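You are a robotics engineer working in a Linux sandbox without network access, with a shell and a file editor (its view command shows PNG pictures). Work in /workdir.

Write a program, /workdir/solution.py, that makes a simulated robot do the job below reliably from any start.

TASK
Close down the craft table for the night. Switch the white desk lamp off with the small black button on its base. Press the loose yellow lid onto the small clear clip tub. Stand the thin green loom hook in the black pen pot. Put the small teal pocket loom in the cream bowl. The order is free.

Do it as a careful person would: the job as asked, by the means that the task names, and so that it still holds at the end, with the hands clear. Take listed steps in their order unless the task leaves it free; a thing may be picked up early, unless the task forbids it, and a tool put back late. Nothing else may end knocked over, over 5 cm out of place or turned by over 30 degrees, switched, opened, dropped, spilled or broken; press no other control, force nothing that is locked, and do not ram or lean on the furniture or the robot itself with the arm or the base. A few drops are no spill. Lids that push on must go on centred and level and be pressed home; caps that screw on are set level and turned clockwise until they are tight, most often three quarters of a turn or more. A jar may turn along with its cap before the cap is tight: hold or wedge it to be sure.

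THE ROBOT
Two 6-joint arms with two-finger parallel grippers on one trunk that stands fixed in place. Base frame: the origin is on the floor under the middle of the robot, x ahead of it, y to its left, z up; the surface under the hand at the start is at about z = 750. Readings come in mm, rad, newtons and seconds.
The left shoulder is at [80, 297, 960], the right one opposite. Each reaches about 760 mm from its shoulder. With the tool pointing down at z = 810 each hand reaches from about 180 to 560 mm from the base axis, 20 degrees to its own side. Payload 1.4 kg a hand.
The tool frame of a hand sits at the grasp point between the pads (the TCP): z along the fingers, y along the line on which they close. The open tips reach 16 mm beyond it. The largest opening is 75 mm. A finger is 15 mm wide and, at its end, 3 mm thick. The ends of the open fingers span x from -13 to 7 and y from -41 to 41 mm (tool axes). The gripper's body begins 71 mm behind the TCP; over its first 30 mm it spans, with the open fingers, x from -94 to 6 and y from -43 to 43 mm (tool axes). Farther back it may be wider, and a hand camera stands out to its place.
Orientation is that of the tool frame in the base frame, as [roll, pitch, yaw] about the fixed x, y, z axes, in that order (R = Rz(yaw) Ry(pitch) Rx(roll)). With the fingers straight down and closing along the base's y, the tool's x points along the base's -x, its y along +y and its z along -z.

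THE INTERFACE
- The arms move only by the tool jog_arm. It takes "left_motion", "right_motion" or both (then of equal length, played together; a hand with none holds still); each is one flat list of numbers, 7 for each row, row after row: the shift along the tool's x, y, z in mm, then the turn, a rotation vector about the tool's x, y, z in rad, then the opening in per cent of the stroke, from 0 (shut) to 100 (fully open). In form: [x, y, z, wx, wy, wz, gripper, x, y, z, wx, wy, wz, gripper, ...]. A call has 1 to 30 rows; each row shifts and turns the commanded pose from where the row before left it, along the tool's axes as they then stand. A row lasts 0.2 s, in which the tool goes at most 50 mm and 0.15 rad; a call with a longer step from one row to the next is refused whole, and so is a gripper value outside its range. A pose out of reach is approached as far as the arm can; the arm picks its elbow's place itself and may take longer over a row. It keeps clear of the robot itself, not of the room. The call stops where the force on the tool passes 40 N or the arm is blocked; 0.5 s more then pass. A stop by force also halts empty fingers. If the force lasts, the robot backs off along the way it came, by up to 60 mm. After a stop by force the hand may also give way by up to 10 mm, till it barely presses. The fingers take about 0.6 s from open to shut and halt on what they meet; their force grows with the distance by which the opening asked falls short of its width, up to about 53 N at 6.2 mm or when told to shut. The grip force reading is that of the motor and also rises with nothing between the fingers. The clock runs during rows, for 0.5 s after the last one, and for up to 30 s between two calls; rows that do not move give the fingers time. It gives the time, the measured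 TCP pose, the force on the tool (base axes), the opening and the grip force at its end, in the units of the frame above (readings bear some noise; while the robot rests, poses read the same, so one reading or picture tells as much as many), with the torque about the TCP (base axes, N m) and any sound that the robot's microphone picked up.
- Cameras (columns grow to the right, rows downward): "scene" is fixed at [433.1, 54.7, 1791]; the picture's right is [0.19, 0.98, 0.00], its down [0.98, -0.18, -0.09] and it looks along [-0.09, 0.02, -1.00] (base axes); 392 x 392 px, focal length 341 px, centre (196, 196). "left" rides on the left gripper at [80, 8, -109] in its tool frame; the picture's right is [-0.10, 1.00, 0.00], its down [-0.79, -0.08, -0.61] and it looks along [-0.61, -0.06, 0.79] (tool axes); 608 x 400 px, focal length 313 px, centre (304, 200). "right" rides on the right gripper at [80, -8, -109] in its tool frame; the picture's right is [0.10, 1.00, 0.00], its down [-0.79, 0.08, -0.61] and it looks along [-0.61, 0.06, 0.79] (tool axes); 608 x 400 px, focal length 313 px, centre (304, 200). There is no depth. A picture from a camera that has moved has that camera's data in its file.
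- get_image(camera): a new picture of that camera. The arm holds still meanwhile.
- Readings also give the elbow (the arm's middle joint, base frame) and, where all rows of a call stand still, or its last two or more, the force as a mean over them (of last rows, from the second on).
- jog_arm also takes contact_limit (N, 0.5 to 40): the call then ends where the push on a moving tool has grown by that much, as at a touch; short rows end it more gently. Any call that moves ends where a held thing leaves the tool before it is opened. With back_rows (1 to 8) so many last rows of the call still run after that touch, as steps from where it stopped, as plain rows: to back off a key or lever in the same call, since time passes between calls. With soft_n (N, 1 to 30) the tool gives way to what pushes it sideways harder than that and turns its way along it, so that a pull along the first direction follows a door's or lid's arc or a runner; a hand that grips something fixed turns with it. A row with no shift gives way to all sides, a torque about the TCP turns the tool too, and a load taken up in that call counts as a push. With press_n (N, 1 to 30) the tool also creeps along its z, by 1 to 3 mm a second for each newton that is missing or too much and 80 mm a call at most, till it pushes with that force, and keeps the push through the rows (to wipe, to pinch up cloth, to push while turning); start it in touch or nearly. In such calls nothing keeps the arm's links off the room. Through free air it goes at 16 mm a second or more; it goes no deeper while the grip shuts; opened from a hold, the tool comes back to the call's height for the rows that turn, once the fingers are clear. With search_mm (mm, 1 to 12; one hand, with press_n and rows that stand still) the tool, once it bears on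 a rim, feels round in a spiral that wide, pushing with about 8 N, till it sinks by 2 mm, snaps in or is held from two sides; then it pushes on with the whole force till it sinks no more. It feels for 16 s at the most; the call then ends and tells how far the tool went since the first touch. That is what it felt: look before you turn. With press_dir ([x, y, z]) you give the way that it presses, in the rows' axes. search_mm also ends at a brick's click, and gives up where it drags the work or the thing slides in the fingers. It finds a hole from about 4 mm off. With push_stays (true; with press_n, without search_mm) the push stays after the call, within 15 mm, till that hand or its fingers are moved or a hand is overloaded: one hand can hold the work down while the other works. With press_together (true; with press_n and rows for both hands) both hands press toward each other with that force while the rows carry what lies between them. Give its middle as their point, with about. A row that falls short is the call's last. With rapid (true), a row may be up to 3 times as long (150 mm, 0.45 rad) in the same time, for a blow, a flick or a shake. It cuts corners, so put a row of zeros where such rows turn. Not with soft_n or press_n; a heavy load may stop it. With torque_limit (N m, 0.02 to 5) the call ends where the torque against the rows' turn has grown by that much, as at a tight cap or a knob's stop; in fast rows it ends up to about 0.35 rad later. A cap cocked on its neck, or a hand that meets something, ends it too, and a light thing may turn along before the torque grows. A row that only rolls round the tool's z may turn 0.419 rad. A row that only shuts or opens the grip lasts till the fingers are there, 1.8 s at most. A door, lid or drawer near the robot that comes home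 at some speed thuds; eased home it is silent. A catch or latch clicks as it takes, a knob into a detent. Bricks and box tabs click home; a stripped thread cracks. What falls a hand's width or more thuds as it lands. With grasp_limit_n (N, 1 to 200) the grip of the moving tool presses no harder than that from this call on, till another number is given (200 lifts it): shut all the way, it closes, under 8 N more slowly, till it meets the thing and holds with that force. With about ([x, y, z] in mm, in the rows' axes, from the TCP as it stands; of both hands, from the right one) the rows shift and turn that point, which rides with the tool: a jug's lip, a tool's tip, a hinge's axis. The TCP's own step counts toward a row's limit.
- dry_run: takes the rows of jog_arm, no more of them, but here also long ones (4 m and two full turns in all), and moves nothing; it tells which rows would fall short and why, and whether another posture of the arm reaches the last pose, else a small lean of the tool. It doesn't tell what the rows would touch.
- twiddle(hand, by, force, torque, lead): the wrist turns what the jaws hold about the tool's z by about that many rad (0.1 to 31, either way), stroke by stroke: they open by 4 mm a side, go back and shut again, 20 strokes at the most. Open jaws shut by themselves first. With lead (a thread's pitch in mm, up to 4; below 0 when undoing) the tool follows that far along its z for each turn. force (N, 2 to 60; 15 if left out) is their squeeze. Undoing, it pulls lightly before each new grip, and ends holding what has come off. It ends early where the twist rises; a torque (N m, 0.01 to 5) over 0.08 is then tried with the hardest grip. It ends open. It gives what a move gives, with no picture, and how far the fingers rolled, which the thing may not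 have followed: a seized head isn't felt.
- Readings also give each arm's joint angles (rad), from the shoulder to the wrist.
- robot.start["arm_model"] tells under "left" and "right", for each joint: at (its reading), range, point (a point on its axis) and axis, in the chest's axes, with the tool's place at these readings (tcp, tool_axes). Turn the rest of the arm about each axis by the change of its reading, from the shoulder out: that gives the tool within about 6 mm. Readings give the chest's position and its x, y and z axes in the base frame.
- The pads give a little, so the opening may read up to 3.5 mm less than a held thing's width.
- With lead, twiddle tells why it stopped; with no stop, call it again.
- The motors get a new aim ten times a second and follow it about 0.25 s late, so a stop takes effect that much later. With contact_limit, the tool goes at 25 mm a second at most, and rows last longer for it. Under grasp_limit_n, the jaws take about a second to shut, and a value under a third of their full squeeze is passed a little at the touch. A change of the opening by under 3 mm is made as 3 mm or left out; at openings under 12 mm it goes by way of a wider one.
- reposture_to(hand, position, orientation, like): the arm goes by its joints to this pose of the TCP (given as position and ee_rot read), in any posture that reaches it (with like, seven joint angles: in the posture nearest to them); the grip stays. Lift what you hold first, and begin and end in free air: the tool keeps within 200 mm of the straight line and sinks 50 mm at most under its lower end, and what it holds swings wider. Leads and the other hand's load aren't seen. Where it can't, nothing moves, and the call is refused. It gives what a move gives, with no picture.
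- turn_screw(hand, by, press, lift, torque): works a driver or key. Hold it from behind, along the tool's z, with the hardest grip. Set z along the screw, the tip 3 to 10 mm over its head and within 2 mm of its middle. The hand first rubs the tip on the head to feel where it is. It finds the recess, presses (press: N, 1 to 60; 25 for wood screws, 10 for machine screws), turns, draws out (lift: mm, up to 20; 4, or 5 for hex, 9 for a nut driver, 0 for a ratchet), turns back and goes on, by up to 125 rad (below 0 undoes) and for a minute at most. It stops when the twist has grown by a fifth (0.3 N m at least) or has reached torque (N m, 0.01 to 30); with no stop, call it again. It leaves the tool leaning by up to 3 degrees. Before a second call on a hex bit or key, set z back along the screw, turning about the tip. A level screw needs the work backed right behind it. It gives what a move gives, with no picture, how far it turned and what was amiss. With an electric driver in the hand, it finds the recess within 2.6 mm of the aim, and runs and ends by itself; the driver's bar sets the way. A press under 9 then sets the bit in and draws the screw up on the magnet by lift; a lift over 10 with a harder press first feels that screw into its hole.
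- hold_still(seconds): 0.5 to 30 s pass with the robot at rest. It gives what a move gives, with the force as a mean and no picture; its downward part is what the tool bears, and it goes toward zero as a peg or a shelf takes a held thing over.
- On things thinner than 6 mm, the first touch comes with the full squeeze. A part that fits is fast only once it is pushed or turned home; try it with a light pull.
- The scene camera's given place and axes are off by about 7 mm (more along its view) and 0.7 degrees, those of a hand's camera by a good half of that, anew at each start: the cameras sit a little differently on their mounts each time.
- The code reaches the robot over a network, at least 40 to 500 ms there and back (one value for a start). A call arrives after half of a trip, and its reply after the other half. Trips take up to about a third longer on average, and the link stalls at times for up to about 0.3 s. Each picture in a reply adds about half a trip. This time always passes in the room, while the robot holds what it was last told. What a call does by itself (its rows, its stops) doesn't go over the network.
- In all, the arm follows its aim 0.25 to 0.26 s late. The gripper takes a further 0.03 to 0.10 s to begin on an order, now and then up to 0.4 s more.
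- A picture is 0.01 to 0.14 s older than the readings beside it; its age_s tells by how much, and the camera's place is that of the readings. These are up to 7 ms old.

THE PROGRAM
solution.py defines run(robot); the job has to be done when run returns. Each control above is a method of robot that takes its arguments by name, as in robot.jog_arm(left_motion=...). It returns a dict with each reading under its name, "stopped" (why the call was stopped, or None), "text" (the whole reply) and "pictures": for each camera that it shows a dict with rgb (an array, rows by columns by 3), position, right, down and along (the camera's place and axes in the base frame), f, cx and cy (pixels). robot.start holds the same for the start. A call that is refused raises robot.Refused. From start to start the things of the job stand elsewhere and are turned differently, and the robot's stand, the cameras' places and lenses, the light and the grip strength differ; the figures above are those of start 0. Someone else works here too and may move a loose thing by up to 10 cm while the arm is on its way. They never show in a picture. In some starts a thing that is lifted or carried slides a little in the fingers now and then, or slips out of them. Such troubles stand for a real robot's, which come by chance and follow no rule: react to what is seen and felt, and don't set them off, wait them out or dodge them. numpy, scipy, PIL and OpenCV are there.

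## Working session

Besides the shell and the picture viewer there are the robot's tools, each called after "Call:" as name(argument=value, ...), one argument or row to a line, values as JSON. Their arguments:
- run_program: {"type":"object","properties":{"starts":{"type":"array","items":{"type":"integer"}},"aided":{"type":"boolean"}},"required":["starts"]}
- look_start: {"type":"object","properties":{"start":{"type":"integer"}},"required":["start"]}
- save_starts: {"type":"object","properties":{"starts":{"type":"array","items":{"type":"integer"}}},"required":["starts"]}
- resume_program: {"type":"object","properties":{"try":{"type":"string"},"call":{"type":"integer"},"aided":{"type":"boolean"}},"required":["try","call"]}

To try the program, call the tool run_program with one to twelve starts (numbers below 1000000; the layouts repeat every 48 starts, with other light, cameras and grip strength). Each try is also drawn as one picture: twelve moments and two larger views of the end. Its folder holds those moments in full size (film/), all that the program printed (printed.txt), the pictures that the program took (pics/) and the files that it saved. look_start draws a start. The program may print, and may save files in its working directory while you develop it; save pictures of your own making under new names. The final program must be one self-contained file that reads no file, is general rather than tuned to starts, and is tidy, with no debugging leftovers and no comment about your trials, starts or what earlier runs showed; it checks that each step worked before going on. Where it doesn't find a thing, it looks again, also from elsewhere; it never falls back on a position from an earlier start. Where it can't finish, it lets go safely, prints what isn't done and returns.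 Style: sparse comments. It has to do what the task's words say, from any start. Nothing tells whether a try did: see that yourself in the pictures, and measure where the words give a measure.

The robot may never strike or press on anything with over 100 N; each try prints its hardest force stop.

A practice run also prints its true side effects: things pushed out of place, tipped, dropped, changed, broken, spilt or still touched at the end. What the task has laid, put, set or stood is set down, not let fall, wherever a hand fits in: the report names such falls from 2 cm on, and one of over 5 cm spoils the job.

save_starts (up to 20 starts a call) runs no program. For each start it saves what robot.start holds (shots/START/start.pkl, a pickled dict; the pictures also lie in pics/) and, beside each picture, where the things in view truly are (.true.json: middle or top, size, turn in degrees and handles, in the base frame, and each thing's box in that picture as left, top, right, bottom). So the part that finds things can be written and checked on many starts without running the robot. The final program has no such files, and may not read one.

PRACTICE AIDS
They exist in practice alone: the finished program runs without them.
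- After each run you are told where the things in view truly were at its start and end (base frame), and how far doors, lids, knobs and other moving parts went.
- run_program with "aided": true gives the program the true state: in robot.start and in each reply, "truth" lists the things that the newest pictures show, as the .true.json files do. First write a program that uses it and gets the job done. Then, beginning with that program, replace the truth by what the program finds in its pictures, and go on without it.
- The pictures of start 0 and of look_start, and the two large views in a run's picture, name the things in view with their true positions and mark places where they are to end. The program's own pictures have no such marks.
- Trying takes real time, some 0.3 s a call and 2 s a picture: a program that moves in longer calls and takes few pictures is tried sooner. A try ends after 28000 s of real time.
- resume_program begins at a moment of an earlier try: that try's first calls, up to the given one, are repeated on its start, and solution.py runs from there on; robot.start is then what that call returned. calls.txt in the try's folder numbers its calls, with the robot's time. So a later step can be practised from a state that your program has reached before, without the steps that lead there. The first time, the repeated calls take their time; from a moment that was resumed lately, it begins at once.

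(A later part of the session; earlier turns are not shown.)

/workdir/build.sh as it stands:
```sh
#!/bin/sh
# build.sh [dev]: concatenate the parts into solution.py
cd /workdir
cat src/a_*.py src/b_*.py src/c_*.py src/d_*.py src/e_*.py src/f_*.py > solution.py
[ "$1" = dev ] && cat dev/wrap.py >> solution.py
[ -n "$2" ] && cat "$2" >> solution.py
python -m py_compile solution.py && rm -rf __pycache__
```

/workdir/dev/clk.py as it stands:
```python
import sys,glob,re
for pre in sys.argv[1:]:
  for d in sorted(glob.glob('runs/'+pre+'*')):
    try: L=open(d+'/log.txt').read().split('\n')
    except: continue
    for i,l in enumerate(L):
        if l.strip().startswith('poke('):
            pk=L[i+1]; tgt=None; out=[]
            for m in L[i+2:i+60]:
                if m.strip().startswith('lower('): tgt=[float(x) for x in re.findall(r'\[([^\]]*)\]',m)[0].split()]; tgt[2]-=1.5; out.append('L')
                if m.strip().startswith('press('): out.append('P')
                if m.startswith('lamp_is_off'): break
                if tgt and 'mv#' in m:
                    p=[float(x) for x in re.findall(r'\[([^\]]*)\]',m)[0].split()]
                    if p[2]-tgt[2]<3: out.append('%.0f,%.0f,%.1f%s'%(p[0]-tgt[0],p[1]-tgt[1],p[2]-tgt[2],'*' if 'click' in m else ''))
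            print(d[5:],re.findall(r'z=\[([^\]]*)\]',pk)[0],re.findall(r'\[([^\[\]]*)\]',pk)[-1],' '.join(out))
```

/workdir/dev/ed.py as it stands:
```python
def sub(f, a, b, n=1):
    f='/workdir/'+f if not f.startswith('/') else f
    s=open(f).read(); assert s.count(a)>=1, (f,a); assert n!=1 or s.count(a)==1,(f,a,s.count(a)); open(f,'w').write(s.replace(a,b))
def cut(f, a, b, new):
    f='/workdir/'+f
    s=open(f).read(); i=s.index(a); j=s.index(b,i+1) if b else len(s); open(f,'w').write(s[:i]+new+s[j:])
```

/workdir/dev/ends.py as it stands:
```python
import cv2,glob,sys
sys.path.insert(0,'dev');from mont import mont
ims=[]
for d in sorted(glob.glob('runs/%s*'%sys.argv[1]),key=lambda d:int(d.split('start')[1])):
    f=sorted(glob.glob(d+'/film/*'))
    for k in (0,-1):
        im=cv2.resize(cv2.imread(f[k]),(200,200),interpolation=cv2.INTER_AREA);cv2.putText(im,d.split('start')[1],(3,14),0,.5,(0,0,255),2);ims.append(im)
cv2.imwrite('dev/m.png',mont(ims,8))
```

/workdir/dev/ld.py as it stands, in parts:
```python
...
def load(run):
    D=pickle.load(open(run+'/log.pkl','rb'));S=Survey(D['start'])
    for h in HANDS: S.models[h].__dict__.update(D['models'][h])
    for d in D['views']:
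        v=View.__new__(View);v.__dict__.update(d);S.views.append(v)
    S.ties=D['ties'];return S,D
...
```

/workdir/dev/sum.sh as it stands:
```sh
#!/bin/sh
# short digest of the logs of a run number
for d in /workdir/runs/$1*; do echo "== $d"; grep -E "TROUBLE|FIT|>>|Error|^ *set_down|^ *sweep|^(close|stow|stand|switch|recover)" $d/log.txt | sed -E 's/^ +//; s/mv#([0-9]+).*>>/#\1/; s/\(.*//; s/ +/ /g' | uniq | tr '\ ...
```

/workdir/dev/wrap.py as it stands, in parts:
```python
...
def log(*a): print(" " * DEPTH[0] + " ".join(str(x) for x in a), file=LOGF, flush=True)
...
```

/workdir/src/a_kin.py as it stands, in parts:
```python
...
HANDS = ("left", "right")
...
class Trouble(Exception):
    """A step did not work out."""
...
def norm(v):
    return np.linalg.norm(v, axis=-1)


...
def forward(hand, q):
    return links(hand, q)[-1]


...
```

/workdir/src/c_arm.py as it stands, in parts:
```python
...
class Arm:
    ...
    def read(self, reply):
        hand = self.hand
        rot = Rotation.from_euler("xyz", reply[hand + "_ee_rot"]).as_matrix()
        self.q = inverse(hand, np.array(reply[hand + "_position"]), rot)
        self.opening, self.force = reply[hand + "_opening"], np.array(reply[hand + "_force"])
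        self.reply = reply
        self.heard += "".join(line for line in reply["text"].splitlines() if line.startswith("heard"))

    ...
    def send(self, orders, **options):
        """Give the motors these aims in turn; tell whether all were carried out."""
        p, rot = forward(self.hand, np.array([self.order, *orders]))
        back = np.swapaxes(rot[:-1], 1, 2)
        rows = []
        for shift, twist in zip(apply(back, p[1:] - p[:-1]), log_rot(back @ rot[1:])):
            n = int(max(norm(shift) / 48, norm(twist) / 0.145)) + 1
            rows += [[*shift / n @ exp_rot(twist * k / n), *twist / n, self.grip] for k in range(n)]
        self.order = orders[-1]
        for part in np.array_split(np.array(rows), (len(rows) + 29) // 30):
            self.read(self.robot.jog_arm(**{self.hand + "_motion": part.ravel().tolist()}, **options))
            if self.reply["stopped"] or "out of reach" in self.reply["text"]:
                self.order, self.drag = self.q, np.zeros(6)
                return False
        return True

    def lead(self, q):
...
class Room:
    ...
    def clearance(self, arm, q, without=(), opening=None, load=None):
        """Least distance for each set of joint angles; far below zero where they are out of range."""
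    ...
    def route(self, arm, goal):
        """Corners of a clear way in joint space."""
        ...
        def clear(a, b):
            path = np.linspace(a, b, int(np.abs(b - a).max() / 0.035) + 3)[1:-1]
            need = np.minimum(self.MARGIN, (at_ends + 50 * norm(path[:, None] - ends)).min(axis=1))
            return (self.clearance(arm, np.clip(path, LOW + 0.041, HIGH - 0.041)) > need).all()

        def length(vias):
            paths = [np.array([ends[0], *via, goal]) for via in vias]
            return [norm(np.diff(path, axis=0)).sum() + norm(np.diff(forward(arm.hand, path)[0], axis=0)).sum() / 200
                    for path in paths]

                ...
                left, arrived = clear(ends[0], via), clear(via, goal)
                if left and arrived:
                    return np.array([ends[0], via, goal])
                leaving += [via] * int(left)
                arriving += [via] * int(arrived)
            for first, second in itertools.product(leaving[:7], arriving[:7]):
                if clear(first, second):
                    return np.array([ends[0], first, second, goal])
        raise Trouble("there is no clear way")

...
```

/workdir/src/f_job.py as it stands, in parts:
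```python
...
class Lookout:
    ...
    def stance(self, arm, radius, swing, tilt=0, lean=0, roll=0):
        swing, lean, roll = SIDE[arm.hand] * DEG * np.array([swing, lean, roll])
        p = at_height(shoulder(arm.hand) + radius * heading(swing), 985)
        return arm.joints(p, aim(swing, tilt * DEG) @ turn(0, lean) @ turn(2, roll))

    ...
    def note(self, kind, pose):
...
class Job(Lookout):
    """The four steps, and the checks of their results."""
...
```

Call:
run_program(
  starts=[13,14,15,16,20,21,23,24],
)

```text
start 13: the program ran to its end; ended at 279 s after 155 calls; force stops 0; side effects: none; picture: runs/017_start13/film.png
truly, at the start (base frame, mm): desk lamp switch middle [720.0, 83.0, 772.0], slid to -0.0 (shut 0.0, open 2.0); clip tub middle [435.0, 146.0, 765.0], turned -6.0 degrees; spare loom hook middle [234.0, 129.0, 753.0], turned -118.0 degrees; pen pot top [245.0, -121.0, 754.0], turned 163.0 degrees; pocket loom middle [374.0, 31.0, 761.0], turned 173.0 degrees; sorting bowl top [465.0, -170.0, 757.0], turned -5.0 degrees; pencil middle [268.0, -99.0, 839.0], turned -135.0 degrees; pen middle [237.0, -93.0, 825.0], turned -77.0 degrees; pencil middle [222.0, -143.0, 839.0], turned 44.0 degrees; pen middle [218.0, -112.0, 825.0], turned -15.0 degrees; pen middle [250.0, -149.0, 825.0], turned 99.0 degrees; marker pen middle [260.0, -128.0, 821.0], turned -91.0 degrees; pen pot middle [245.0, -121.0, 799.0], turned 163.0 degrees; sorting bowl middle [465.0, -170.0, 769.0], turned -5.0 degrees; lid middle [540.0, 150.0, 755.0], turned -90.0 degrees
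truly, at the end (base frame, mm): desk lamp switch middle [720.0, 83.0, 772.0], slid to -0.0 (shut 0.0, open 2.0); spare loom hook middle [257.0, -114.0, 810.0], turned -178.0 degrees; pen pot top [245.0, -121.0, 754.0], turned 163.0 degrees; pocket loom middle [464.0, -169.0, 776.0], turned -164.0 degrees; sorting bowl top [465.0, -170.0, 757.0], turned -6.0 degrees; pencil middle [222.0, -143.0, 839.0], turned 44.0 degrees; pen middle [250.0, -149.0, 825.0], turned 99.0 degrees; marker pen middle [260.0, -128.0, 821.0], turned -91.0 degrees; pen middle [218.0, -112.0, 825.0], turned -15.0 degrees; pencil middle [268.0, -99.0, 839.0], turned -135.0 degrees; pen pot middle [245.0, -121.0, 799.0], turned 163.0 degrees; pen middle [237.0, -93.0, 825.0], turned -77.0 degrees; lid middle [437.0, 145.0, 778.0], turned -126.0 degrees; sorting bowl middle [465.0, -170.0, 769.0], turned -6.0 degrees; kitchen scale middle [300.0, -650.0, 759.0], turned -90.0 degrees; loom hook middle [538.0, -442.0, 753.0], turned 48.0 degrees
truly, parts that move: desk lamp switch slides from 0 (shut) to 2 (open) mm: -0 at the start, -0 to 1 on the way, -0 at the end
All done.

start 14: the program ran to its end; ended at 337 s after 161 calls; force stops 0; side effects: none; picture: runs/017_start14/film.png
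truly, at the start (base frame, mm): desk lamp switch middle [720.0, 83.0, 772.0], slid to -0.0 (shut 0.0, open 2.0); clip tub middle [384.0, 131.0, 765.0], turned -176.0 degrees; spare loom hook middle [236.0, 131.0, 753.0], turned -120.0 degrees; pen pot top [214.0, -101.0, 754.0], turned -166.0 degrees; pocket loom middle [457.0, 51.0, 761.0], turned -177.0 degrees; sorting bowl top [351.0, -212.0, 757.0], turned -110.0 degrees; pencil middle [222.0, -70.0, 839.0], turned -104.0 degrees; pen middle [233.0, -122.0, 825.0], turned 130.0 degrees; marker pen middle [231.0, -99.0, 821.0], turned -59.0 degrees; pen middle [193.0, -81.0, 825.0], turned -46.0 degrees; pen middle [186.0, -107.0, 825.0], turned 16.0 degrees; pen pot middle [214.0, -101.0, 799.0], turned -166.0 degrees; sorting bowl middle [351.0, -212.0, 769.0], turned -110.0 degrees; C-clip middle [390.0, 143.0, 755.0], turned -80.0 degrees; C-clip middle [397.0, 132.0, 755.0], turned 65.0 degrees; lid middle [540.0, 150.0, 755.0], turned -90.0 degrees
truly, at the end (base frame, mm): spare loom hook middle [218.0, -109.0, 816.0], turned 151.0 degrees; pen pot top [214.0, -101.0, 754.0], turned -166.0 degrees; pocket loom middle [352.0, -212.0, 776.0], turned -165.0 degrees; sorting bowl top [351.0, -212.0, 757.0], turned -110.0 degrees; pencil middle [205.0, -132.0, 839.0], turned 75.0 degrees; sorting bowl middle [351.0, -212.0, 769.0], turned -110.0 degrees; pen middle [233.0, -122.0, 825.0], turned 130.0 degrees; pen middle [186.0, -107.0, 825.0], turned 16.0 degrees; marker pen middle [231.0, -99.0, 821.0], turned -67.0 degrees; pencil middle [222.0, -70.0, 839.0], turned -104.0 degrees; pen middle [193.0, -81.0, 825.0], turned -46.0 degrees; pen pot middle [214.0, -101.0, 799.0], turned -166.0 degrees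; lid middle [382.0, 132.0, 778.0], turned -117.0 degrees; kitchen scale middle [300.0, -650.0, 759.0], turned -90.0 degrees; loom hook middle [538.0, -442.0, 753.0], turned 48.0 degrees; C-clip middle [497.0, -71.0, 751.0], turned -27.0 degrees
truly, parts that move: desk lamp switch slides from 0 (shut) to 2 (open) mm: -0 at the start, -0 to 0.3 on the way, -0 at the end; band box lid turns from 0 (shut) to 115 (open) degrees: 115 at the start, 115 to 115 on the way, 115 at the end
All done.

start 15: the program ran to its end; ended at 356 s after 190 calls; force stops 0; side effects: none; picture: runs/017_start15/film.png
truly, at the start (base frame, mm): desk lamp switch middle [670.0, 83.0, 772.0], slid to -0.0 (shut 0.0, open 2.0); clip tub middle [376.0, 134.0, 765.0], turned 6.0 degrees; spare loom hook middle [227.0, 279.0, 753.0], turned -11.0 degrees; pen pot top [256.0, -20.0, 754.0], turned 21.0 degrees; pocket loom middle [394.0, 38.0, 761.0], turned -143.0 degrees; sorting bowl top [237.0, -181.0, 757.0], turned -47.0 degrees; pencil middle [251.0, -52.0, 839.0], turned 83.0 degrees; pen middle [279.0, -37.0, 825.0], turned 141.0 degrees; pencil middle [261.0, 12.0, 839.0], turned -98.0 degrees; pen middle [283.0, -11.0, 825.0], turned -157.0 degrees; pen middle [235.0, -2.0, 825.0], turned -43.0 degrees; marker pen middle [240.0, -24.0, 821.0], turned 127.0 degrees; pen pot middle [256.0, -20.0, 799.0], turned 21.0 degrees; C-clip middle [381.0, 146.0, 755.0], turned -179.0 degrees; C-clip middle [363.0, 132.0, 755.0], turned -112.0 degrees; C-clip middle [371.0, 122.0, 755.0], turned 102.0 degrees
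truly, at the end (base frame, mm): desk lamp switch middle [670.0, 83.0, 772.0], slid to -0.0 (shut 0.0, open 2.0); clip tub middle [378.0, 133.0, 765.0], turned 7.0 degrees; spare loom hook middle [275.0, -21.0, 813.0], turned 178.0 degrees; pen pot top [256.0, -20.0, 754.0], turned 21.0 degrees; pocket loom middle [238.0, -182.0, 776.0], turned -119.0 degrees; sorting bowl top [237.0, -181.0, 757.0], turned -47.0 degrees; sorting bowl middle [237.0, -181.0, 769.0], turned -47.0 degrees; pencil middle [251.0, -52.0, 839.0], turned 83.0 degrees; lid middle [378.0, 133.0, 778.0], turned -120.0 degrees; loom hook middle [488.0, -442.0, 753.0], turned 48.0 degrees; pen middle [279.0, -37.0, 825.0], turned 141.0 degrees; kitchen scale middle [250.0, -650.0, 759.0], turned -90.0 degrees; marker pen middle [239.0, -24.0, 821.0], turned 127.0 degrees; pencil middle [261.0, 12.0, 839.0], turned -98.0 degrees; pen middle [283.0, -11.0, 825.0], turned -156.0 degrees; loose blue loom band middle [394.0, -621.0, 751.0]
truly, parts that move: desk lamp switch slides from 0 (shut) to 2 (open) mm: -0 at the start, -0 to 0.9 on the way, -0 at the end
All done.

start 16: the program ran to its end; ended at 375 s after 188 calls; force stops 0; side effects: none; picture: runs/017_start16/film.png
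truly, at the start (base frame, mm): desk lamp switch middle [670.0, 133.0, 772.0], slid to -0.0 (shut 0.0, open 2.0); clip tub middle [400.0, 348.0, 765.0], turned -87.0 degrees; spare loom hook middle [284.0, 254.0, 753.0], turned -157.0 degrees; pen pot top [250.0, 71.0, 754.0], turned -83.0 degrees; pocket loom middle [351.0, 64.0, 761.0], turned -128.0 degrees; sorting bowl top [242.0, -89.0, 757.0], turned -92.0 degrees; pencil middle [221.0, 83.0, 839.0], turned -21.0 degrees; pen middle [273.0, 87.0, 825.0], turned -147.0 degrees; marker pen middle [250.0, 88.0, 821.0], turned 23.0 degrees; pencil middle [279.0, 59.0, 839.0], turned 158.0 degrees; pen middle [228.0, 53.0, 825.0], turned 37.0 degrees; loom hook middle [488.0, -392.0, 753.0], turned 48.0 degrees; pen pot middle [250.0, 71.0, 799.0], turned -83.0 degrees; pen middle [252.0, 43.0, 825.0], turned 99.0 degrees; loose blue loom band middle [415.0, -550.0, 751.0]; loose blue loom band middle [394.0, -571.0, 751.0]
truly, at the end (base frame, mm): clip tub middle [396.0, 346.0, 765.0], turned -87.0 degrees; spare loom hook middle [259.0, 75.0, 816.0], turned -122.0 degrees; pen pot top [250.0, 71.0, 754.0], turned -83.0 degrees; pocket loom middle [241.0, -90.0, 776.0], turned 136.0 degrees; sorting bowl top [242.0, -89.0, 757.0], turned -91.0 degrees; lid middle [396.0, 346.0, 778.0], turned -76.0 degrees; pencil middle [221.0, 83.0, 839.0], turned -21.0 degrees; pen middle [273.0, 87.0, 825.0], turned -147.0 degrees; loom hook middle [488.0, -392.0, 753.0], turned 48.0 degrees; marker pen middle [250.0, 88.0, 821.0], turned 9.0 degrees; kitchen scale middle [250.0, -600.0, 759.0], turned -90.0 degrees; pencil middle [279.0, 59.0, 839.0], turned 158.0 degrees; loose blue loom band middle [394.0, -571.0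, 751.0]; sorting bowl middle [242.0, -89.0, 769.0], turned -91.0 degrees; pen middle [228.0, 53.0, 825.0], turned 37.0 degrees; pen pot middle [250.0, 71.0, 799.0], turned -83.0 degrees
truly, parts that move: desk lamp switch slides from 0 (shut) to 2 (open) mm: -0 at the start, -0 to 0.9 on the way, -0 at the end
Once more, since there is no clear way.
All done.

start 20: the program ran to its end; ended at 313 s after 174 calls; force stops 0; side effects: none; picture: runs/017_start20/film.png
truly, at the start (base frame, mm): desk lamp switch middle [720.0, 134.0, 772.0], slid to -0.0 (shut 0.0, open 2.0); clip tub middle [353.0, 263.0, 765.0], turned -145.0 degrees; spare loom hook middle [238.0, 254.0, 753.0], turned 141.0 degrees; pen pot top [277.0, 6.0, 754.0], turned -5.0 degrees; pocket loom middle [409.0, 35.0, 761.0], turned -112.0 degrees; sorting bowl top [410.0, -136.0, 757.0], turned 16.0 degrees; pencil middle [259.0, -20.0, 839.0], turned 57.0 degrees; pen middle [290.0, -19.0, 825.0], turned 115.0 degrees; pencil middle [295.0, 32.0, 839.0], turned -124.0 degrees; pen middle [305.0, 3.0, 825.0], turned 177.0 degrees; marker pen middle [261.0, 10.0, 821.0], turned 102.0 degrees; pen middle [266.0, 32.0, 825.0], turned -69.0 degrees; pen pot middle [277.0, 6.0, 799.0], turned -5.0 degrees; C-clip middle [341.0, 269.0, 755.0], turned 44.0 degrees; C-clip middle [352.0, 277.0, 755.0], turned -50.0 degrees; C-clip middle [342.0, 255.0, 755.0], turned 164.0 degrees
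truly, at the end (base frame, mm): desk lamp switch middle [720.0, 134.0, 772.0], slid to -0.0 (shut 0.0, open 2.0); clip tub middle [355.0, 263.0, 765.0], turned -145.0 degrees; spare loom hook middle [296.0, -5.0, 815.0], turned 153.0 degrees; pocket loom middle [410.0, -136.0, 775.0], turned -165.0 degrees; sorting bowl top [410.0, -136.0, 757.0], turned 16.0 degrees; lid middle [355.0, 263.0, 778.0], turned -109.0 degrees; kitchen scale middle [300.0, -600.0, 759.0], turned -90.0 degrees; sorting bowl middle [410.0, -136.0, 769.0], turned 16.0 degrees; pencil middle [295.0, 32.0, 839.0], turned -124.0 degrees; kitchen scale tare button middle [214.0, -655.0, 769.0], slid to -0.0 (shut 0.0, open 2.0); pen middle [266.0, 32.0, 825.0], turned -69.0 degrees; loom hook middle [538.0, -392.0, 753.0], turned 48.0 degrees; pencil middle [259.0, -20.0, 839.0], turned 57.0 degrees; pen middle [290.0, -19.0, 825.0], turned 115.0 degrees; marker pen middle [261.0, 10.0, 821.0], turned 102.0 degrees; pen middle [305.0, 4.0, 825.0], turned -177.0 degrees
truly, parts that move: desk lamp switch slides from 0 (shut) to 2 (open) mm: -0 at the start, -0 to -0 on the way, -0 at the end; kitchen scale tare button slides from 0 (shut) to 2 (open) mm: -0 at the start, -0 to -0 on the way, -0 at the end
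All done.

start 21: the program ran to its end; ended at 383 s after 166 calls; force stops 0; side effects: none; picture: runs/017_start21/film.png
truly, at the start (base frame, mm): desk lamp switch middle [770.0, 133.0, 772.0], slid to -0.0 (shut 0.0, open 2.0); clip tub middle [467.0, 204.0, 765.0], turned 79.0 degrees; spare loom hook middle [395.0, 311.0, 753.0], turned 40.0 degrees; pen pot top [252.0, 98.0, 754.0], turned -164.0 degrees; pocket loom middle [527.0, 54.0, 761.0], turned 96.0 degrees; sorting bowl top [398.0, -140.0, 757.0], turned -171.0 degrees; pencil middle [245.0, 67.0, 839.0], turned 77.0 degrees; pencil middle [259.0, 129.0, 839.0], turned -101.0 degrees; pen middle [272.0, 78.0, 825.0], turned 132.0 degrees; pen middle [225.0, 91.0, 825.0], turned 18.0 degrees; marker pen middle [269.0, 101.0, 821.0], turned -57.0 degrees; pen middle [230.0, 117.0, 825.0], turned -44.0 degrees; pen pot middle [252.0, 98.0, 799.0], turned -164.0 degrees; sorting bowl middle [398.0, -140.0, 769.0], turned -171.0 degrees; lid middle [590.0, 200.0, 755.0], turned -90.0 degrees
truly, at the end (base frame, mm): desk lamp switch middle [770.0, 133.0, 772.0], slid to -0.0 (shut 0.0, open 2.0); clip tub middle [470.0, 205.0, 765.0], turned 80.0 degrees; spare loom hook middle [248.0, 99.0, 818.0], turned 175.0 degrees; pen pot top [252.0, 98.0, 754.0], turned -164.0 degrees; pocket loom middle [399.0, -140.0, 776.0], turned 120.0 degrees; sorting bowl top [398.0, -140.0, 757.0], turned -171.0 degrees; pencil middle [259.0, 129.0, 839.0], turned -101.0 degrees; pen middle [230.0, 117.0, 825.0], turned -44.0 degrees; marker pen middle [269.0, 101.0, 821.0], turned -59.0 degrees; pen middle [225.0, 91.0, 825.0], turned 18.0 degrees; pen middle [272.0, 78.0, 825.0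], turned 132.0 degrees; pencil middle [245.0, 67.0, 839.0], turned 77.0 degrees; pen pot middle [252.0, 98.0, 799.0], turned -164.0 degrees; lid middle [470.0, 205.0, 778.0], turned -124.0 degrees; kitchen scale middle [350.0, -600.0, 759.0], turned -90.0 degrees; sorting bowl middle [398.0, -140.0, 769.0], turned -171.0 degrees
truly, parts that move: desk lamp switch slides from 0 (shut) to 2 (open) mm: -0 at the start, -0 to 1.3 on the way, -0 at the end; band drawer slides from 0 (shut) to 280 (open) mm: 0 at the start, 0 to 0 on the way, 0 at the end; kitchen scale tare button slides from 0 (shut) to 2 (open) mm: -0 at the start, -0 to -0 on the way, -0 at the end
All done.

start 23: the program ran to its end; ended at 363 s after 199 calls; force stops 0; side effects: none; picture: runs/017_start23/film.png
truly, at the start (base frame, mm): desk lamp switch middle [720.0, 133.0, 772.0], slid to -0.0 (shut 0.0, open 2.0); clip tub middle [424.0, 226.0, 765.0], turned -39.0 degrees; spare loom hook middle [234.0, 318.0, 753.0], turned 15.0 degrees; pen pot top [276.0, 93.0, 754.0], turned -23.0 degrees; pocket loom middle [389.0, 112.0, 761.0], turned 146.0 degrees; sorting bowl top [350.0, -93.0, 757.0], turned -112.0 degrees; pencil middle [251.0, 73.0, 839.0], turned 39.0 degrees; pen middle [281.0, 65.0, 825.0], turned 97.0 degrees; pen middle [302.0, 81.0, 825.0], turned 159.0 degrees; pencil middle [301.0, 113.0, 839.0], turned -142.0 degrees; pen middle [273.0, 121.0, 825.0], turned -87.0 degrees; marker pen middle [262.0, 101.0, 821.0], turned 84.0 degrees; pen pot middle [276.0, 93.0, 799.0], turned -23.0 degrees; sorting bowl middle [350.0, -93.0, 769.0], turned -112.0 degrees; lid middle [540.0, 200.0, 755.0], turned -90.0 degrees
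truly, at the end (base frame, mm): desk lamp switch middle [720.0, 133.0, 772.0], slid to -0.0 (shut 0.0, open 2.0); clip tub middle [426.0, 225.0, 765.0], turned -38.0 degrees; spare loom hook middle [290.0, 76.0, 815.0], turned 124.0 degrees; pen pot top [276.0, 93.0, 754.0], turned -23.0 degrees; pocket loom middle [351.0, -94.0, 776.0], turned 134.0 degrees; sorting bowl top [350.0, -93.0, 757.0], turned -111.0 degrees; pen middle [273.0, 121.0, 825.0], turned -87.0 degrees; pencil middle [301.0, 113.0, 839.0], turned -142.0 degrees; lid middle [426.0, 225.0, 778.0], turned -117.0 degrees; marker pen middle [262.0, 101.0, 821.0], turned 84.0 degrees; pencil middle [251.0, 73.0, 839.0], turned 40.0 degrees; pen middle [302.0, 81.0, 825.0], turned 160.0 degrees; kitchen scale middle [300.0, -600.0, 759.0], turned -90.0 degrees; pen pot middle [276.0, 93.0, 799.0], turned -23.0 degrees; pen middle [281.0, 65.0, 825.0], turned 97.0 degrees; sorting bowl middle [350.0, -93.0, 769.0], turned -111.0 degrees
truly, parts that move: desk lamp switch slides from 0 (shut) to 2 (open) mm: -0 at the start, -0 to 0.4 on the way, -0 at the end
Once more, since the loom has been moved.
All done.

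start 24: the program ran to its end; ended at 378 s after 179 calls; force stops 0; side effects: none; picture: runs/017_start24/film.png
truly, at the start (base frame, mm): desk lamp switch middle [720.0, 183.0, 772.0], slid to -0.0 (shut 0.0, open 2.0); clip tub middle [401.0, 374.0, 765.0], turned 161.0 degrees; spare loom hook middle [219.0, 363.0, 753.0], turned -18.0 degrees; pocket loom middle [430.0, 186.0, 761.0], turned -21.0 degrees; sorting bowl top [398.0, -115.0, 757.0], turned -76.0 degrees; pencil middle [245.0, 186.0, 839.0], turned -65.0 degrees; pen middle [275.0, 179.0, 825.0], turned -124.0 degrees; pen middle [287.0, 155.0, 825.0], turned 174.0 degrees; pen middle [230.0, 161.0, 825.0], turned -10.0 degrees; pencil middle [271.0, 128.0, 839.0], turned 116.0 degrees; marker pen middle [246.0, 145.0, 821.0], turned 160.0 degrees; pen pot middle [258.0, 157.0, 799.0], turned 54.0 degrees; kitchen scale middle [300.0, -550.0, 759.0], turned -90.0 degrees; loose blue loom band middle [444.0, -521.0, 751.0]; loom hook middle [538.0, -342.0, 753.0], turned 48.0 degrees; loose blue loom band middle [467.0, -519.0, 752.0]
truly, at the end (base frame, mm): desk lamp switch middle [720.0, 183.0, 772.0], slid to -0.0 (shut 0.0, open 2.0); clip tub middle [403.0, 373.0, 765.0], turned 163.0 degrees; spare loom hook middle [265.0, 163.0, 809.0], turned -164.0 degrees; pocket loom middle [398.0, -116.0, 776.0], turned -59.0 degrees; sorting bowl top [398.0, -115.0, 757.0], turned -75.0 degrees; pencil middle [245.0, 186.0, 839.0], turned -65.0 degrees; pen middle [275.0, 179.0, 825.0], turned -121.0 degrees; pen middle [230.0, 161.0, 825.0], turned -10.0 degrees; lid middle [403.0, 373.0, 778.0], turned -99.0 degrees; pen middle [287.0, 155.0, 825.0], turned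 174.0 degrees; marker pen middle [246.0, 145.0, 821.0], turned 156.0 degrees; pencil middle [271.0, 128.0, 839.0], turned 116.0 degrees; pen pot middle [258.0, 157.0, 799.0], turned 54.0 degrees; kitchen scale middle [300.0, -550.0, 759.0], turned -90.0 degrees; kitchen scale tare button middle [214.0, -605.0, 769.0], slid to -0.0 (shut 0.0, open 2.0); loose blue loom band middle [465.0, -500.0, 751.0]
truly, parts that move: desk lamp switch slides from 0 (shut) to 2 (open) mm: -0 at the start, -0 to 0.9 on the way, -0 at the end; kitchen scale tare button slides from 0 (shut) to 2 (open) mm: -0 at the start, -0 to -0 on the way, -0 at the end
All done.
```

```bash
cd /workdir; sh dev/sum.sh 017 1100 | sed 's/FIT //g; s/ None / /g; s/heard: //g'; python dev/clk.py 017
```

```text
== /workdir/runs/017_start13
sweep;switch_off;#50 ['click'];[[0.43 0.45 0.49 0.56], [0.5 0.87 0.97 0.99], 192];close_tub;[[-0.24 0.17 0.49], 0.68, 2.02];[[-0.01 0.11 0.29], 0.89, 2.59];#90 ['snap'];stow_loom;[[ 0.11 0.18 -0.99], 0.66, 1.73];stand_hook;766;

== /workdir/runs/017_start14
sweep;switch_off;#46 ['click'];[[0.44 0.46 0.49 0.58], [0.49 0.85 0.96 0.99], 192];close_tub;[[-0.46 0.21 -0.36], 0.20, 1.89];[[-0.41 0.26 -0.4 ], 0.50, 2.48];#90 ['snap'];stow_loom;[[0.43 0.07 1.93], -0.28, 4.28];stand_hook;375;

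== /workdir/runs/017_start15
sweep;switch_off;#50 ['click'];[[0.43 0.45 0.51 0.6 ], [0.51 0.92 0.98 1. ], 192];close_tub;[[-0.61 0.18 -0.06], 0.52, 1.19];[[-0.27 0.16 -0.26], 0.49, 1.35];#93 ['snap'];stow_loom;[[-1.75 0.39 0.23], 1.41, 3.34];stand_hook;set_down;[[ 0. -1.13 0. ], [ 18.57 121.44]];352;

== /workdir/runs/017_start16
sweep;switch_off;#53 ['click'];[[0.44 0.45 0.49 0.55], [0.5 0.91 0.97 0.99], 192];close_tub;TROUBLE there is no clear way;recover;close_tub;[[ 0.68 0.27 -0.47], -1.06, 2.17];[[ 0.47 0.13 -0.45], -0.77, 2.06];#97 ['snap'];stow_loom;[[ 0.68 -0.34 -1.9 ], 0.56, 2.13];stand_hook;set_down;689;

== /workdir/runs/017_start20
sweep;switch_off;[[0.98 0.99 0.99 0.99], [0.97 0.98 0.99 0.99], 192];switch_off;#66 ['click'];[[0.44 0.46 0.49 0.55], [0.49 0.84 0.95 0.98], 192];close_tub;[[-1.26 0.37 -0.07], -0.35, 3.62];[[-0.74 0.32 -0.4 ], -0.36, 3.57];#102 ['snap'];stow_loom;[[ 1.01 0.06 -0.21], 0.08, 2.27];stand_hook;[[ 0. -1.33 0. ], [ 10.18 117.45]];541;

== /workdir/runs/017_start21
sweep;switch_off;#51 ['click'];[[0.44 0.47 0.53 0.66], [0.52 0.91 0.98 1. ], 192];close_tub;[[-1.72 0.17 0.12], -1.16, 4.43];[[-1.45 0. -0.03], -1.02, 4.12];#89 ['snap'];stow_loom;[[-0.21 -0.81 -0.91], 0.45, 3.01];stand_hook;[[ 0. -0.38 0. ], [ 7.01 101.8 ]];375;

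== /workdir/runs/017_start23
sweep;switch_off;#44 ['click'];[[0.46 0.47 0.51 0.56], [0.48 0.87 0.98 1.01], 192];close_tub;[[-1.15 0.02 -1.02], -0.53, 5.23];[[-1.01 -0.06 -1.03], -0.26, 5.38];#90 ['snap'];stow_loom;TROUBLE the loom has been moved;recover;stow_loom;[[-1.42 -0.83 -8.56], 15.92, 29.18];stand_hook;set_down;[[ 0. -0.86 0. ], [ 6.16 111.45]];298;

== /workdir/runs/017_start24
sweep;switch_off;#47 ['click'];[[0.47 0.49 0.53 0.58], [0.5 0.87 0.97 0.99], 192];close_tub;[[-0.38 0.07 -0.09], -0.63, 1.78];[[-0.36 0.02 -0.02], -0.50, 1.48];#87 ['snap'];stow_loom;[[ 1.04 -0.68 -0.95], 0.11, 2.09];stand_hook;set_down;701;

017_start13  0.73 -0.25 -0.64  0.   -2.94 15.7  L -0,0,0.6 P -1,1,-1.7 -1,1,-2.1 -1,1,-1.8 -1,1,-1.6 -1,1,-2.4 -1,1,-3.0* -0,0,-1.3
017_start14  0.67 -0.22 -0.71  0.   -2.92 15.7  L 2,0,2.9 -1,0,-2.0* P -1,0,-1.9
017_start15  0.66 -0.24 -0.71  7.5  0.  15.7 L -1,0,2.7 -1,0,0.4 P -1,1,-0.6 -2,0,-1.1 -2,0,-1.2 -2,0,-2.0 -2,1,-2.7* -1,1,-1.1
017_start16  0.68 -0.2  -0.71  7.5  0.  15.7 L -0,1,-0.6 P -0,1,-0.8 -1,1,-0.6 -1,1,-0.8 -1,1,-0.9 -1,1,-1.0 -1,1,-1.8* -1,2,-1.1
017_start20  0.74 -0.18 -0.64  7.5  0.  15.7 L -3,1,2.3 -5,1,0.7 P -7,-0,-0.5 -9,0,-1.4 -10,1,-3.4 -14,1,-6.1 -15,0,-7.4 -14,-0,-4.9
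017_start20  0.74 -0.18 -0.64  7.5  0.  15.7 L -1,-1,2.8 1,1,1.7 P 1,1,1.0 -1,-0,-2.5* -0,0,-2.0
017_start21  0.85 -0.19 -0.5  -0.   -2.97 15.7  L -1,2,0.6 P -2,1,-0.7 -2,0,-1.0 -3,-0,-1.7 -3,-1,-1.6 -2,-2,-1.9 -3,-2,-2.8 -2,-2,-3.7* -2,-4,-0.9
017_start23  0.74 -0.18 -0.64  7.5  0.  15.7 L -1,2,2.5 3,-2,3.0 0,0,-0.9* P 0,0,-0.7
017_start24  0.75 -0.14 -0.64  7.5  0.  15.7 L -1,0,1.0 P -2,1,-1.3 -0,1,-1.3 -0,0,-1.5 0,0,-2.4* 2,0,-1.1
```

```bash
cd /workdir; grep -n -A48 "^close_tub" runs/017_start16/log.txt | cut -c1-150 | grep -v "=> \[view" | head -48; grep -A1 "hints(" runs/017_start16/log.txt | cut -c1-150
```

```text
124:close_tub() #59
125- find(tub) #59
126-  inspect(tub, [405.07 338.67]) #59
127-   look(tub, [405.07 338.67], []) #59
128-    mv#60 l t137 [412.6 360.  850.4] F [-4.9 -1.4  0.2] o74.6 g0 lag [  4  17 -18   2  -9   5]
129-    pic 19 left ties 6 slack [-0.2  0.5 -0.1 -0.8  0.3  0. ]
131-   measure([view], tub, [405.07 338.67]) #61
132-    => [404.43 339.77   0.  ] 0.1s
133-   => True 3.1s
134- fetch(lid) #61
135-  find(lid) #61
136-   inspect(lid, [491.09 189.02]) #61
137-    look(lid, [491.09 189.02], []) #61
138-     TROUBLE there is no clear way
139-    TROUBLE there is no clear way
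140-   TROUBLE there is no clear way
141-  TROUBLE there is no clear way
142- TROUBLE there is no clear way
143-recover() #61
144-tub_is_closed() #61
145- => False 0.0s
146:close_tub() #61
147- find(tub) #61
148-  inspect(tub, [404.43 339.77]) #61
149-   look(tub, [404.43 339.77], []) #61
150-    mv#62 l t142 [413.9 359.2 850.4] F [ 6.7  1.7 -1.2] o74.6 g0 lag [  3  -9  -4   8 -13   3]
151-    pic 20 left ties 6 slack [-0.   0.4  0.1 -0.3  0.2 -0. ]
153-   measure([view], tub, [404.43 339.77]) #63
154-    => [404.27 339.59   0.  ] 0.1s
155-   => True 5.2s
156- fetch(lid) #63
157-  find(lid) #63
158-   inspect(lid, [491.09 189.02]) #63
159-    look(lid, [491.09 189.02], []) #63
160-     mv#64 l t152 [265.9 533.4 978.5] F [ 2.2  0.1 -0.2] o74.6 g0 lag [ -4 -12  10   1   8  -6]
161-     mv#65 l t154 [246.1 286.  828. ] F [1.4 1.4 1. ] o74.6 g0 lag [11 -3  7 -7 -5  6]
162-     mv#66 l t157 [489.4 188.4 848.1] F [-2.6  1.4  0.3] o74.6 g0 lag [ 5 12 -7  3 -2 -5]
163-     pic 21 left ties 6 slack [-0.1 -0.1  0.   0.2 -0.8  0.2]
165-    measure([view], lid, [491.09 189.02]) #67
166-     => [490.72 189.13   0.24] 0.0s
167-    => True 15.0s
168-  fetch(lid, arr(24, 3)) #67
169-   => [left, Hold(lid [-3.2  0.  17.7] tilt 28), 22, None] 0.4s
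170-  pick(left, Hold(lid [-3.2  0.  17.7] tilt 28), 22) #67
171-   mv#68 l t162 [473.9 179.6 826.3] F [-0.2  0.1 -1.5] o74.6 g0 lag [  0 -15   6  -6   6   5]
172-   mv#69 l t163 [463.2 194.7 829.6] F [ 4.8 -1.6 -1.5] o74.6 g0 lag [ -3 -14  13 -14  -6   5]
173-   pic 22 left ties 6 slack [ 0.3 -0.1  0.4  0.5 -0.3  0.5]
174-   measure([view], lid, [490.72 189.13   0.24], [490.72 189.13   0.24]) #70
 hints([view, view, view, view, view], pot) #32
  => [[248.35  80.96], [217.57  43.96]] 1.9s
--
 hints([view, view, view, view, view], lamp) #32
  => [[722.22 121.19], [ 258.93 -602.25], [ 161.41 -392.22]] 20.4s
--
 hints([view, view, view, view, view], bowl) #32
  => [[235.6  -93.95], [ 281.5  -555.77]] 9.7s
--
 hints([view, view, view, view, view], tub) #32
  => [[405.55 338.79], [ 308.02 -543.69], [258.88 -94.89]] 7.8s
--
 hints([view, view, view, view, view], lid) #32
  measure([view, view, view, view, view], lid, None) #32
--
 hints([view, view, view, view, view], loom) #32
  measure([view, view, view, view, view], loom, None) #32
--
 hints([view, view, view, view, view], hook) #32
  measure([view, view, view, view, view], hook, None) #32
```

```bash
cd /workdir; cat > dev/rt.py <<'E'
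exec(open('dev/ld.py').read())
class Fake:
    def __init__(s,st): s.start=st
def job_of(run):
    D=pickle.load(open(run+'/log.pkl','rb')); J=Job(Fake(D['start']))
    for h in HANDS: J.arms[h].model.__dict__.update(D['models'][h])
    for k,p in D['where'].items(): J.note(k,p)
    for a in J.arms.values(): a.q=J.stance(a,200,18)
    return J,D
if __name__=='__main__':
  rng=np.random.default_rng(1); res=[]
  for run in sys.argv[1:]:
    J,D=job_of('runs/'+run); arm=J.arms['left']
    Q=[v['q'] for v in D['views'][16:] if v['hand']=='left' and not len(v['load'])]+[arm.q]
    Q=[q for q in Q if J.room.clearance(arm,q[None])[0]>2]
    for a,b in itertools.combinations(Q,2):
        arm.q=a; t=time.time()
        try:
            r=J.room.route(arm,b); P=forward('left',np.concatenate([np.linspace(x,y,10) for x,y in zip(r,r[1:])]))[0]
            res.append((len(r),time.time()-t,norm(np.diff(P,axis=0)).sum()-norm(P[0]-P[-1])))
        except Trouble: res.append((0,time.time()-t,0))
  res=np.array(res); print(np.bincount(res[:,0].astype(int)),'time mean %.2f max %.1f'%(res[:,1].mean(),res[:,1].max()),'detour',np.percentile(res[res[:,0]>2,2],[50,90,100]))
E
export OPENBLAS_NUM_THREADS=1; time python dev/rt.py 017_start16 017_start15 017_start24 017_start23
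python - <<'E'
import json,glob,numpy as np
seen={}
for s in range(36):
    T={}
    for f in glob.glob('/workdir/shots/%d/**/*.true.json'%s,recursive=True):
        d=json.load(open(f)); d=d if isinstance(d,list) else d.get('things',d)
        for t in d: T[t['name']]=t
    if s==0: print(list(T.values())[0])
    b=T.get('desk lamp switch')
    if not b: continue
    g=lambda t:np.array(t.get('centre',t.get('middle',t.get('top'))))
    for n,t in T.items():
        try: seen.setdefault(n,[]).append(np.r_[g(t)-g(b)*[1,1,0],t.get('size',[0,0,0])])
        except: pass
for n,v in seen.items():
    v=np.array(v); m=np.median(v,0)
    if m[2]+m[5]/2>768 and np.ptp(v[:,0])<60: print(n,len(v),m)
E
```

```text
[  0   0 221 175  37] time mean 0.39 max 3.9 detour [  20.4  245.1 1038.6]
{'name': 'desk lamp switch', 'centre': [720.0, 183.0, 772.0], 'handles': [[720.0, 183.0, 775.0]], 'moves': 'slides', 'axis': [0.0, 0.0, -1.0], 'now': -0.0, 'shut_open': [0.0, 2.0], 'box': [284, 314, 293, 321]}
desk lamp switch 34 [  0.   0. 772.   0.   0.   0.]
real	2m49.967s
user	2m48.753s
sys	0m1.088s
Traceback (most recent call last):
  File "<stdin>", line 16, in <module>
ValueError: setting an array element with a sequence. The requested array has an inhomogeneous shape after 1 dimensions. The detected shape was (34,) + inhomogeneous part.
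```

```bash
cd /workdir; python - <<'E'
import json,glob,numpy as np
np.set_printoptions(precision=0,suppress=True,linewidth=200)
seen={}
for s in range(36):
    T={}
    for f in glob.glob('/workdir/shots/%d/**/*.true.json'%s,recursive=True):
        d=json.load(open(f)); d=d if isinstance(d,list) else d.get('things',d)
        for t in d: T[t['name']]=t
    b=T.get('desk lamp switch')
    if not b: continue
    for n,t in T.items():
        if 'centre' in t: seen.setdefault(n,[]).append(np.r_[np.array(t['centre'])-np.array(b['centre'])*[1,1,0],(list(t.get('size',[]))+[0,0,0])[:3],t['centre'][:2]])
for n,v in seen.items():
    v=np.array(v); m=np.median(v,0)
    if np.ptp(v[:,0])<60: print(n,len(v),m[:6],'abs',v[:,6:].min(0),v[:,6:].max(0))
E
```

```text
desk lamp switch 34 [  0.   0. 772.   0.   0.   0.] abs [ 639. -450.] [770. 392.]
lid 20 [-180.   67.  755.   66.   66.   10.] abs [540. -50.] [594. 311.]
band drawer 3 [-378. -103.  651.    0.    0.    0.] abs [ 392. -220.] [404.  30.]
peg loom 2 [-301. -217.  761.  247.   43.   23.] abs [ 338. -667.] [ 444. -561.]
desk lamp 3 [ -6.  86. 978. 170. 374. 456.] abs [714. 219.] [714. 219.]
loom hook 2 [-182. -525.  753.  128.    8.    7.] abs [ 488. -392.] [ 538. -342.]
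loose blue loom band 4 [-276. -704.  751.    0.    0.    0.] abs [ 394. -571.] [ 467. -519.]
kitchen scale 3 [-420. -733.  759.  170.  220.   18.] abs [ 300. -600.] [ 300. -550.]
box lid 1 [-408.  365.  957.  139.  139.   52.] abs [360. 757.] [360. 757.]
gift box 1 [-408.  365.  908.  131.  131.   97.] abs [360. 757.] [360. 757.]
top right chest drawer 1 [-435.  417.  735.    0.    0.    0.] abs [333. 809.] [333. 809.]
```

```bash
cd /workdir; python dev/ends.py 017_start1; python -c "
import cv2;print(cv2.imread('dev/m.png').shape)"
```

```text
(200, 1600, 3)
```

View /workdir/runs/017_start16/film.png

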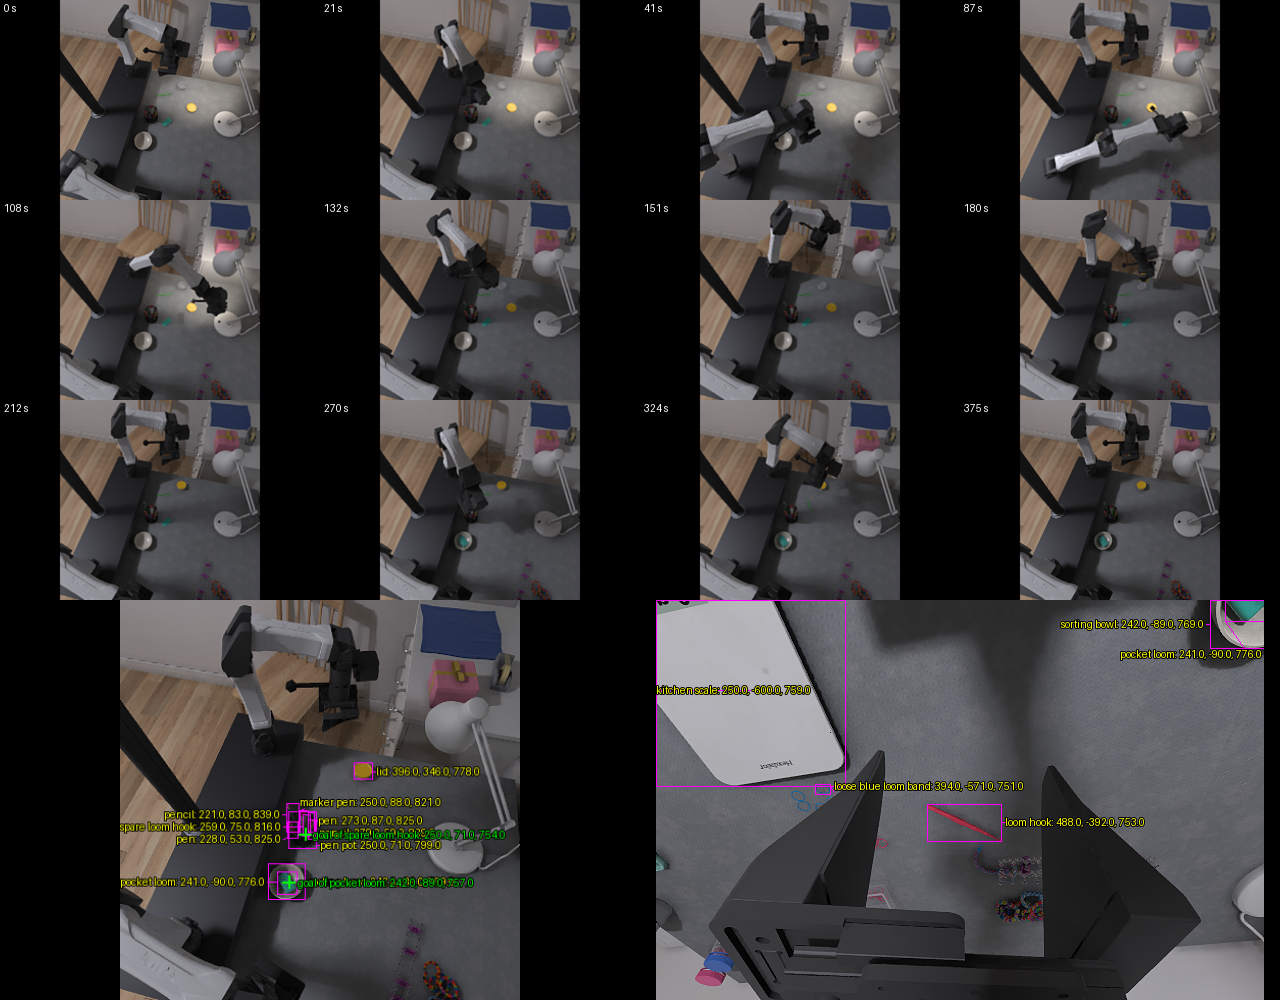

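```bash
cd /workdir; python - <<'E'
exec(open('dev/ed.py').read())
cut('src/c_arm.py','        def length(vias):','        raise Trouble("there is no clear way")','''        def length(via):
            path = np.array([ends[0], via, goal])
            swept = forward(arm.hand, np.r_[np.linspace(*path[:2], 4), np.linspace(*path[1:], 4)])[0]
            return norm(np.diff(path, axis=0)).sum() + norm(np.diff(swept, axis=0)).sum() / (60 if len(arm.load) else 200)

        if clear(*ends):
            return ends
        leaving, arriving = [], []
        for spread in (0.06, 0.15, 0.15, 0.3, 0.3, 0.6, 0.15, 0.3, 0.6, 0.9):
            vias = ends[0] + self.dice.random((200, 1)) * (goal - ends[0]) + spread * self.dice.normal(size=(200, 6))
            for via in sorted(vias[self.clearance(arm, vias) > self.MARGIN + 6], key=length)[:50]:
                left, arrived = clear(ends[0], via), clear(via, goal)
                if left and arrived:
                    return np.array([ends[0], via, goal])
                leaving += [via] * int(left)
                arriving += [via] * int(arrived)
            for first, second in itertools.islice(self.pairs(leaving, arriving), 50):
                if clear(first, second):
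                    return np.array([ends[0], first, second, goal])
''')
sub('src/c_arm.py','''            for first, second in itertools.islice(self.pairs(leaving, arriving), 50):
''','''            pairs = sorted(itertools.product(leaving[-25:], arriving[-25:]), key=lambda pair: norm(pair[0] - pair[1]))
            for first, second in pairs[:40]:
''')
sub('src/c_arm.py','''            self.read(self.robot.jog_arm(**{self.hand + "_motion": part.ravel().tolist()}, **options))
''','''            try:
                self.read(self.robot.jog_arm(**{self.hand + "_motion": part.ravel().tolist()}, **options))
            except self.robot.Refused as refusal:
                self.order = before
                raise Trouble(f"a move was refused ({refusal})") from refusal
''')
sub('src/c_arm.py','''        self.order = orders[-1]
''','''        before, self.order = self.order, orders[-1]
''')
E
export OPENBLAS_NUM_THREADS=1; time python dev/rt.py 017_start16 017_start15; ./build.sh dev
```

```text
[ 1  0 70 53 33] time mean 0.47 max 5.5 detour [ 21.1 261.7 657.2]
real	1m14.367s
user	1m13.260s
sys	0m1.060s
```

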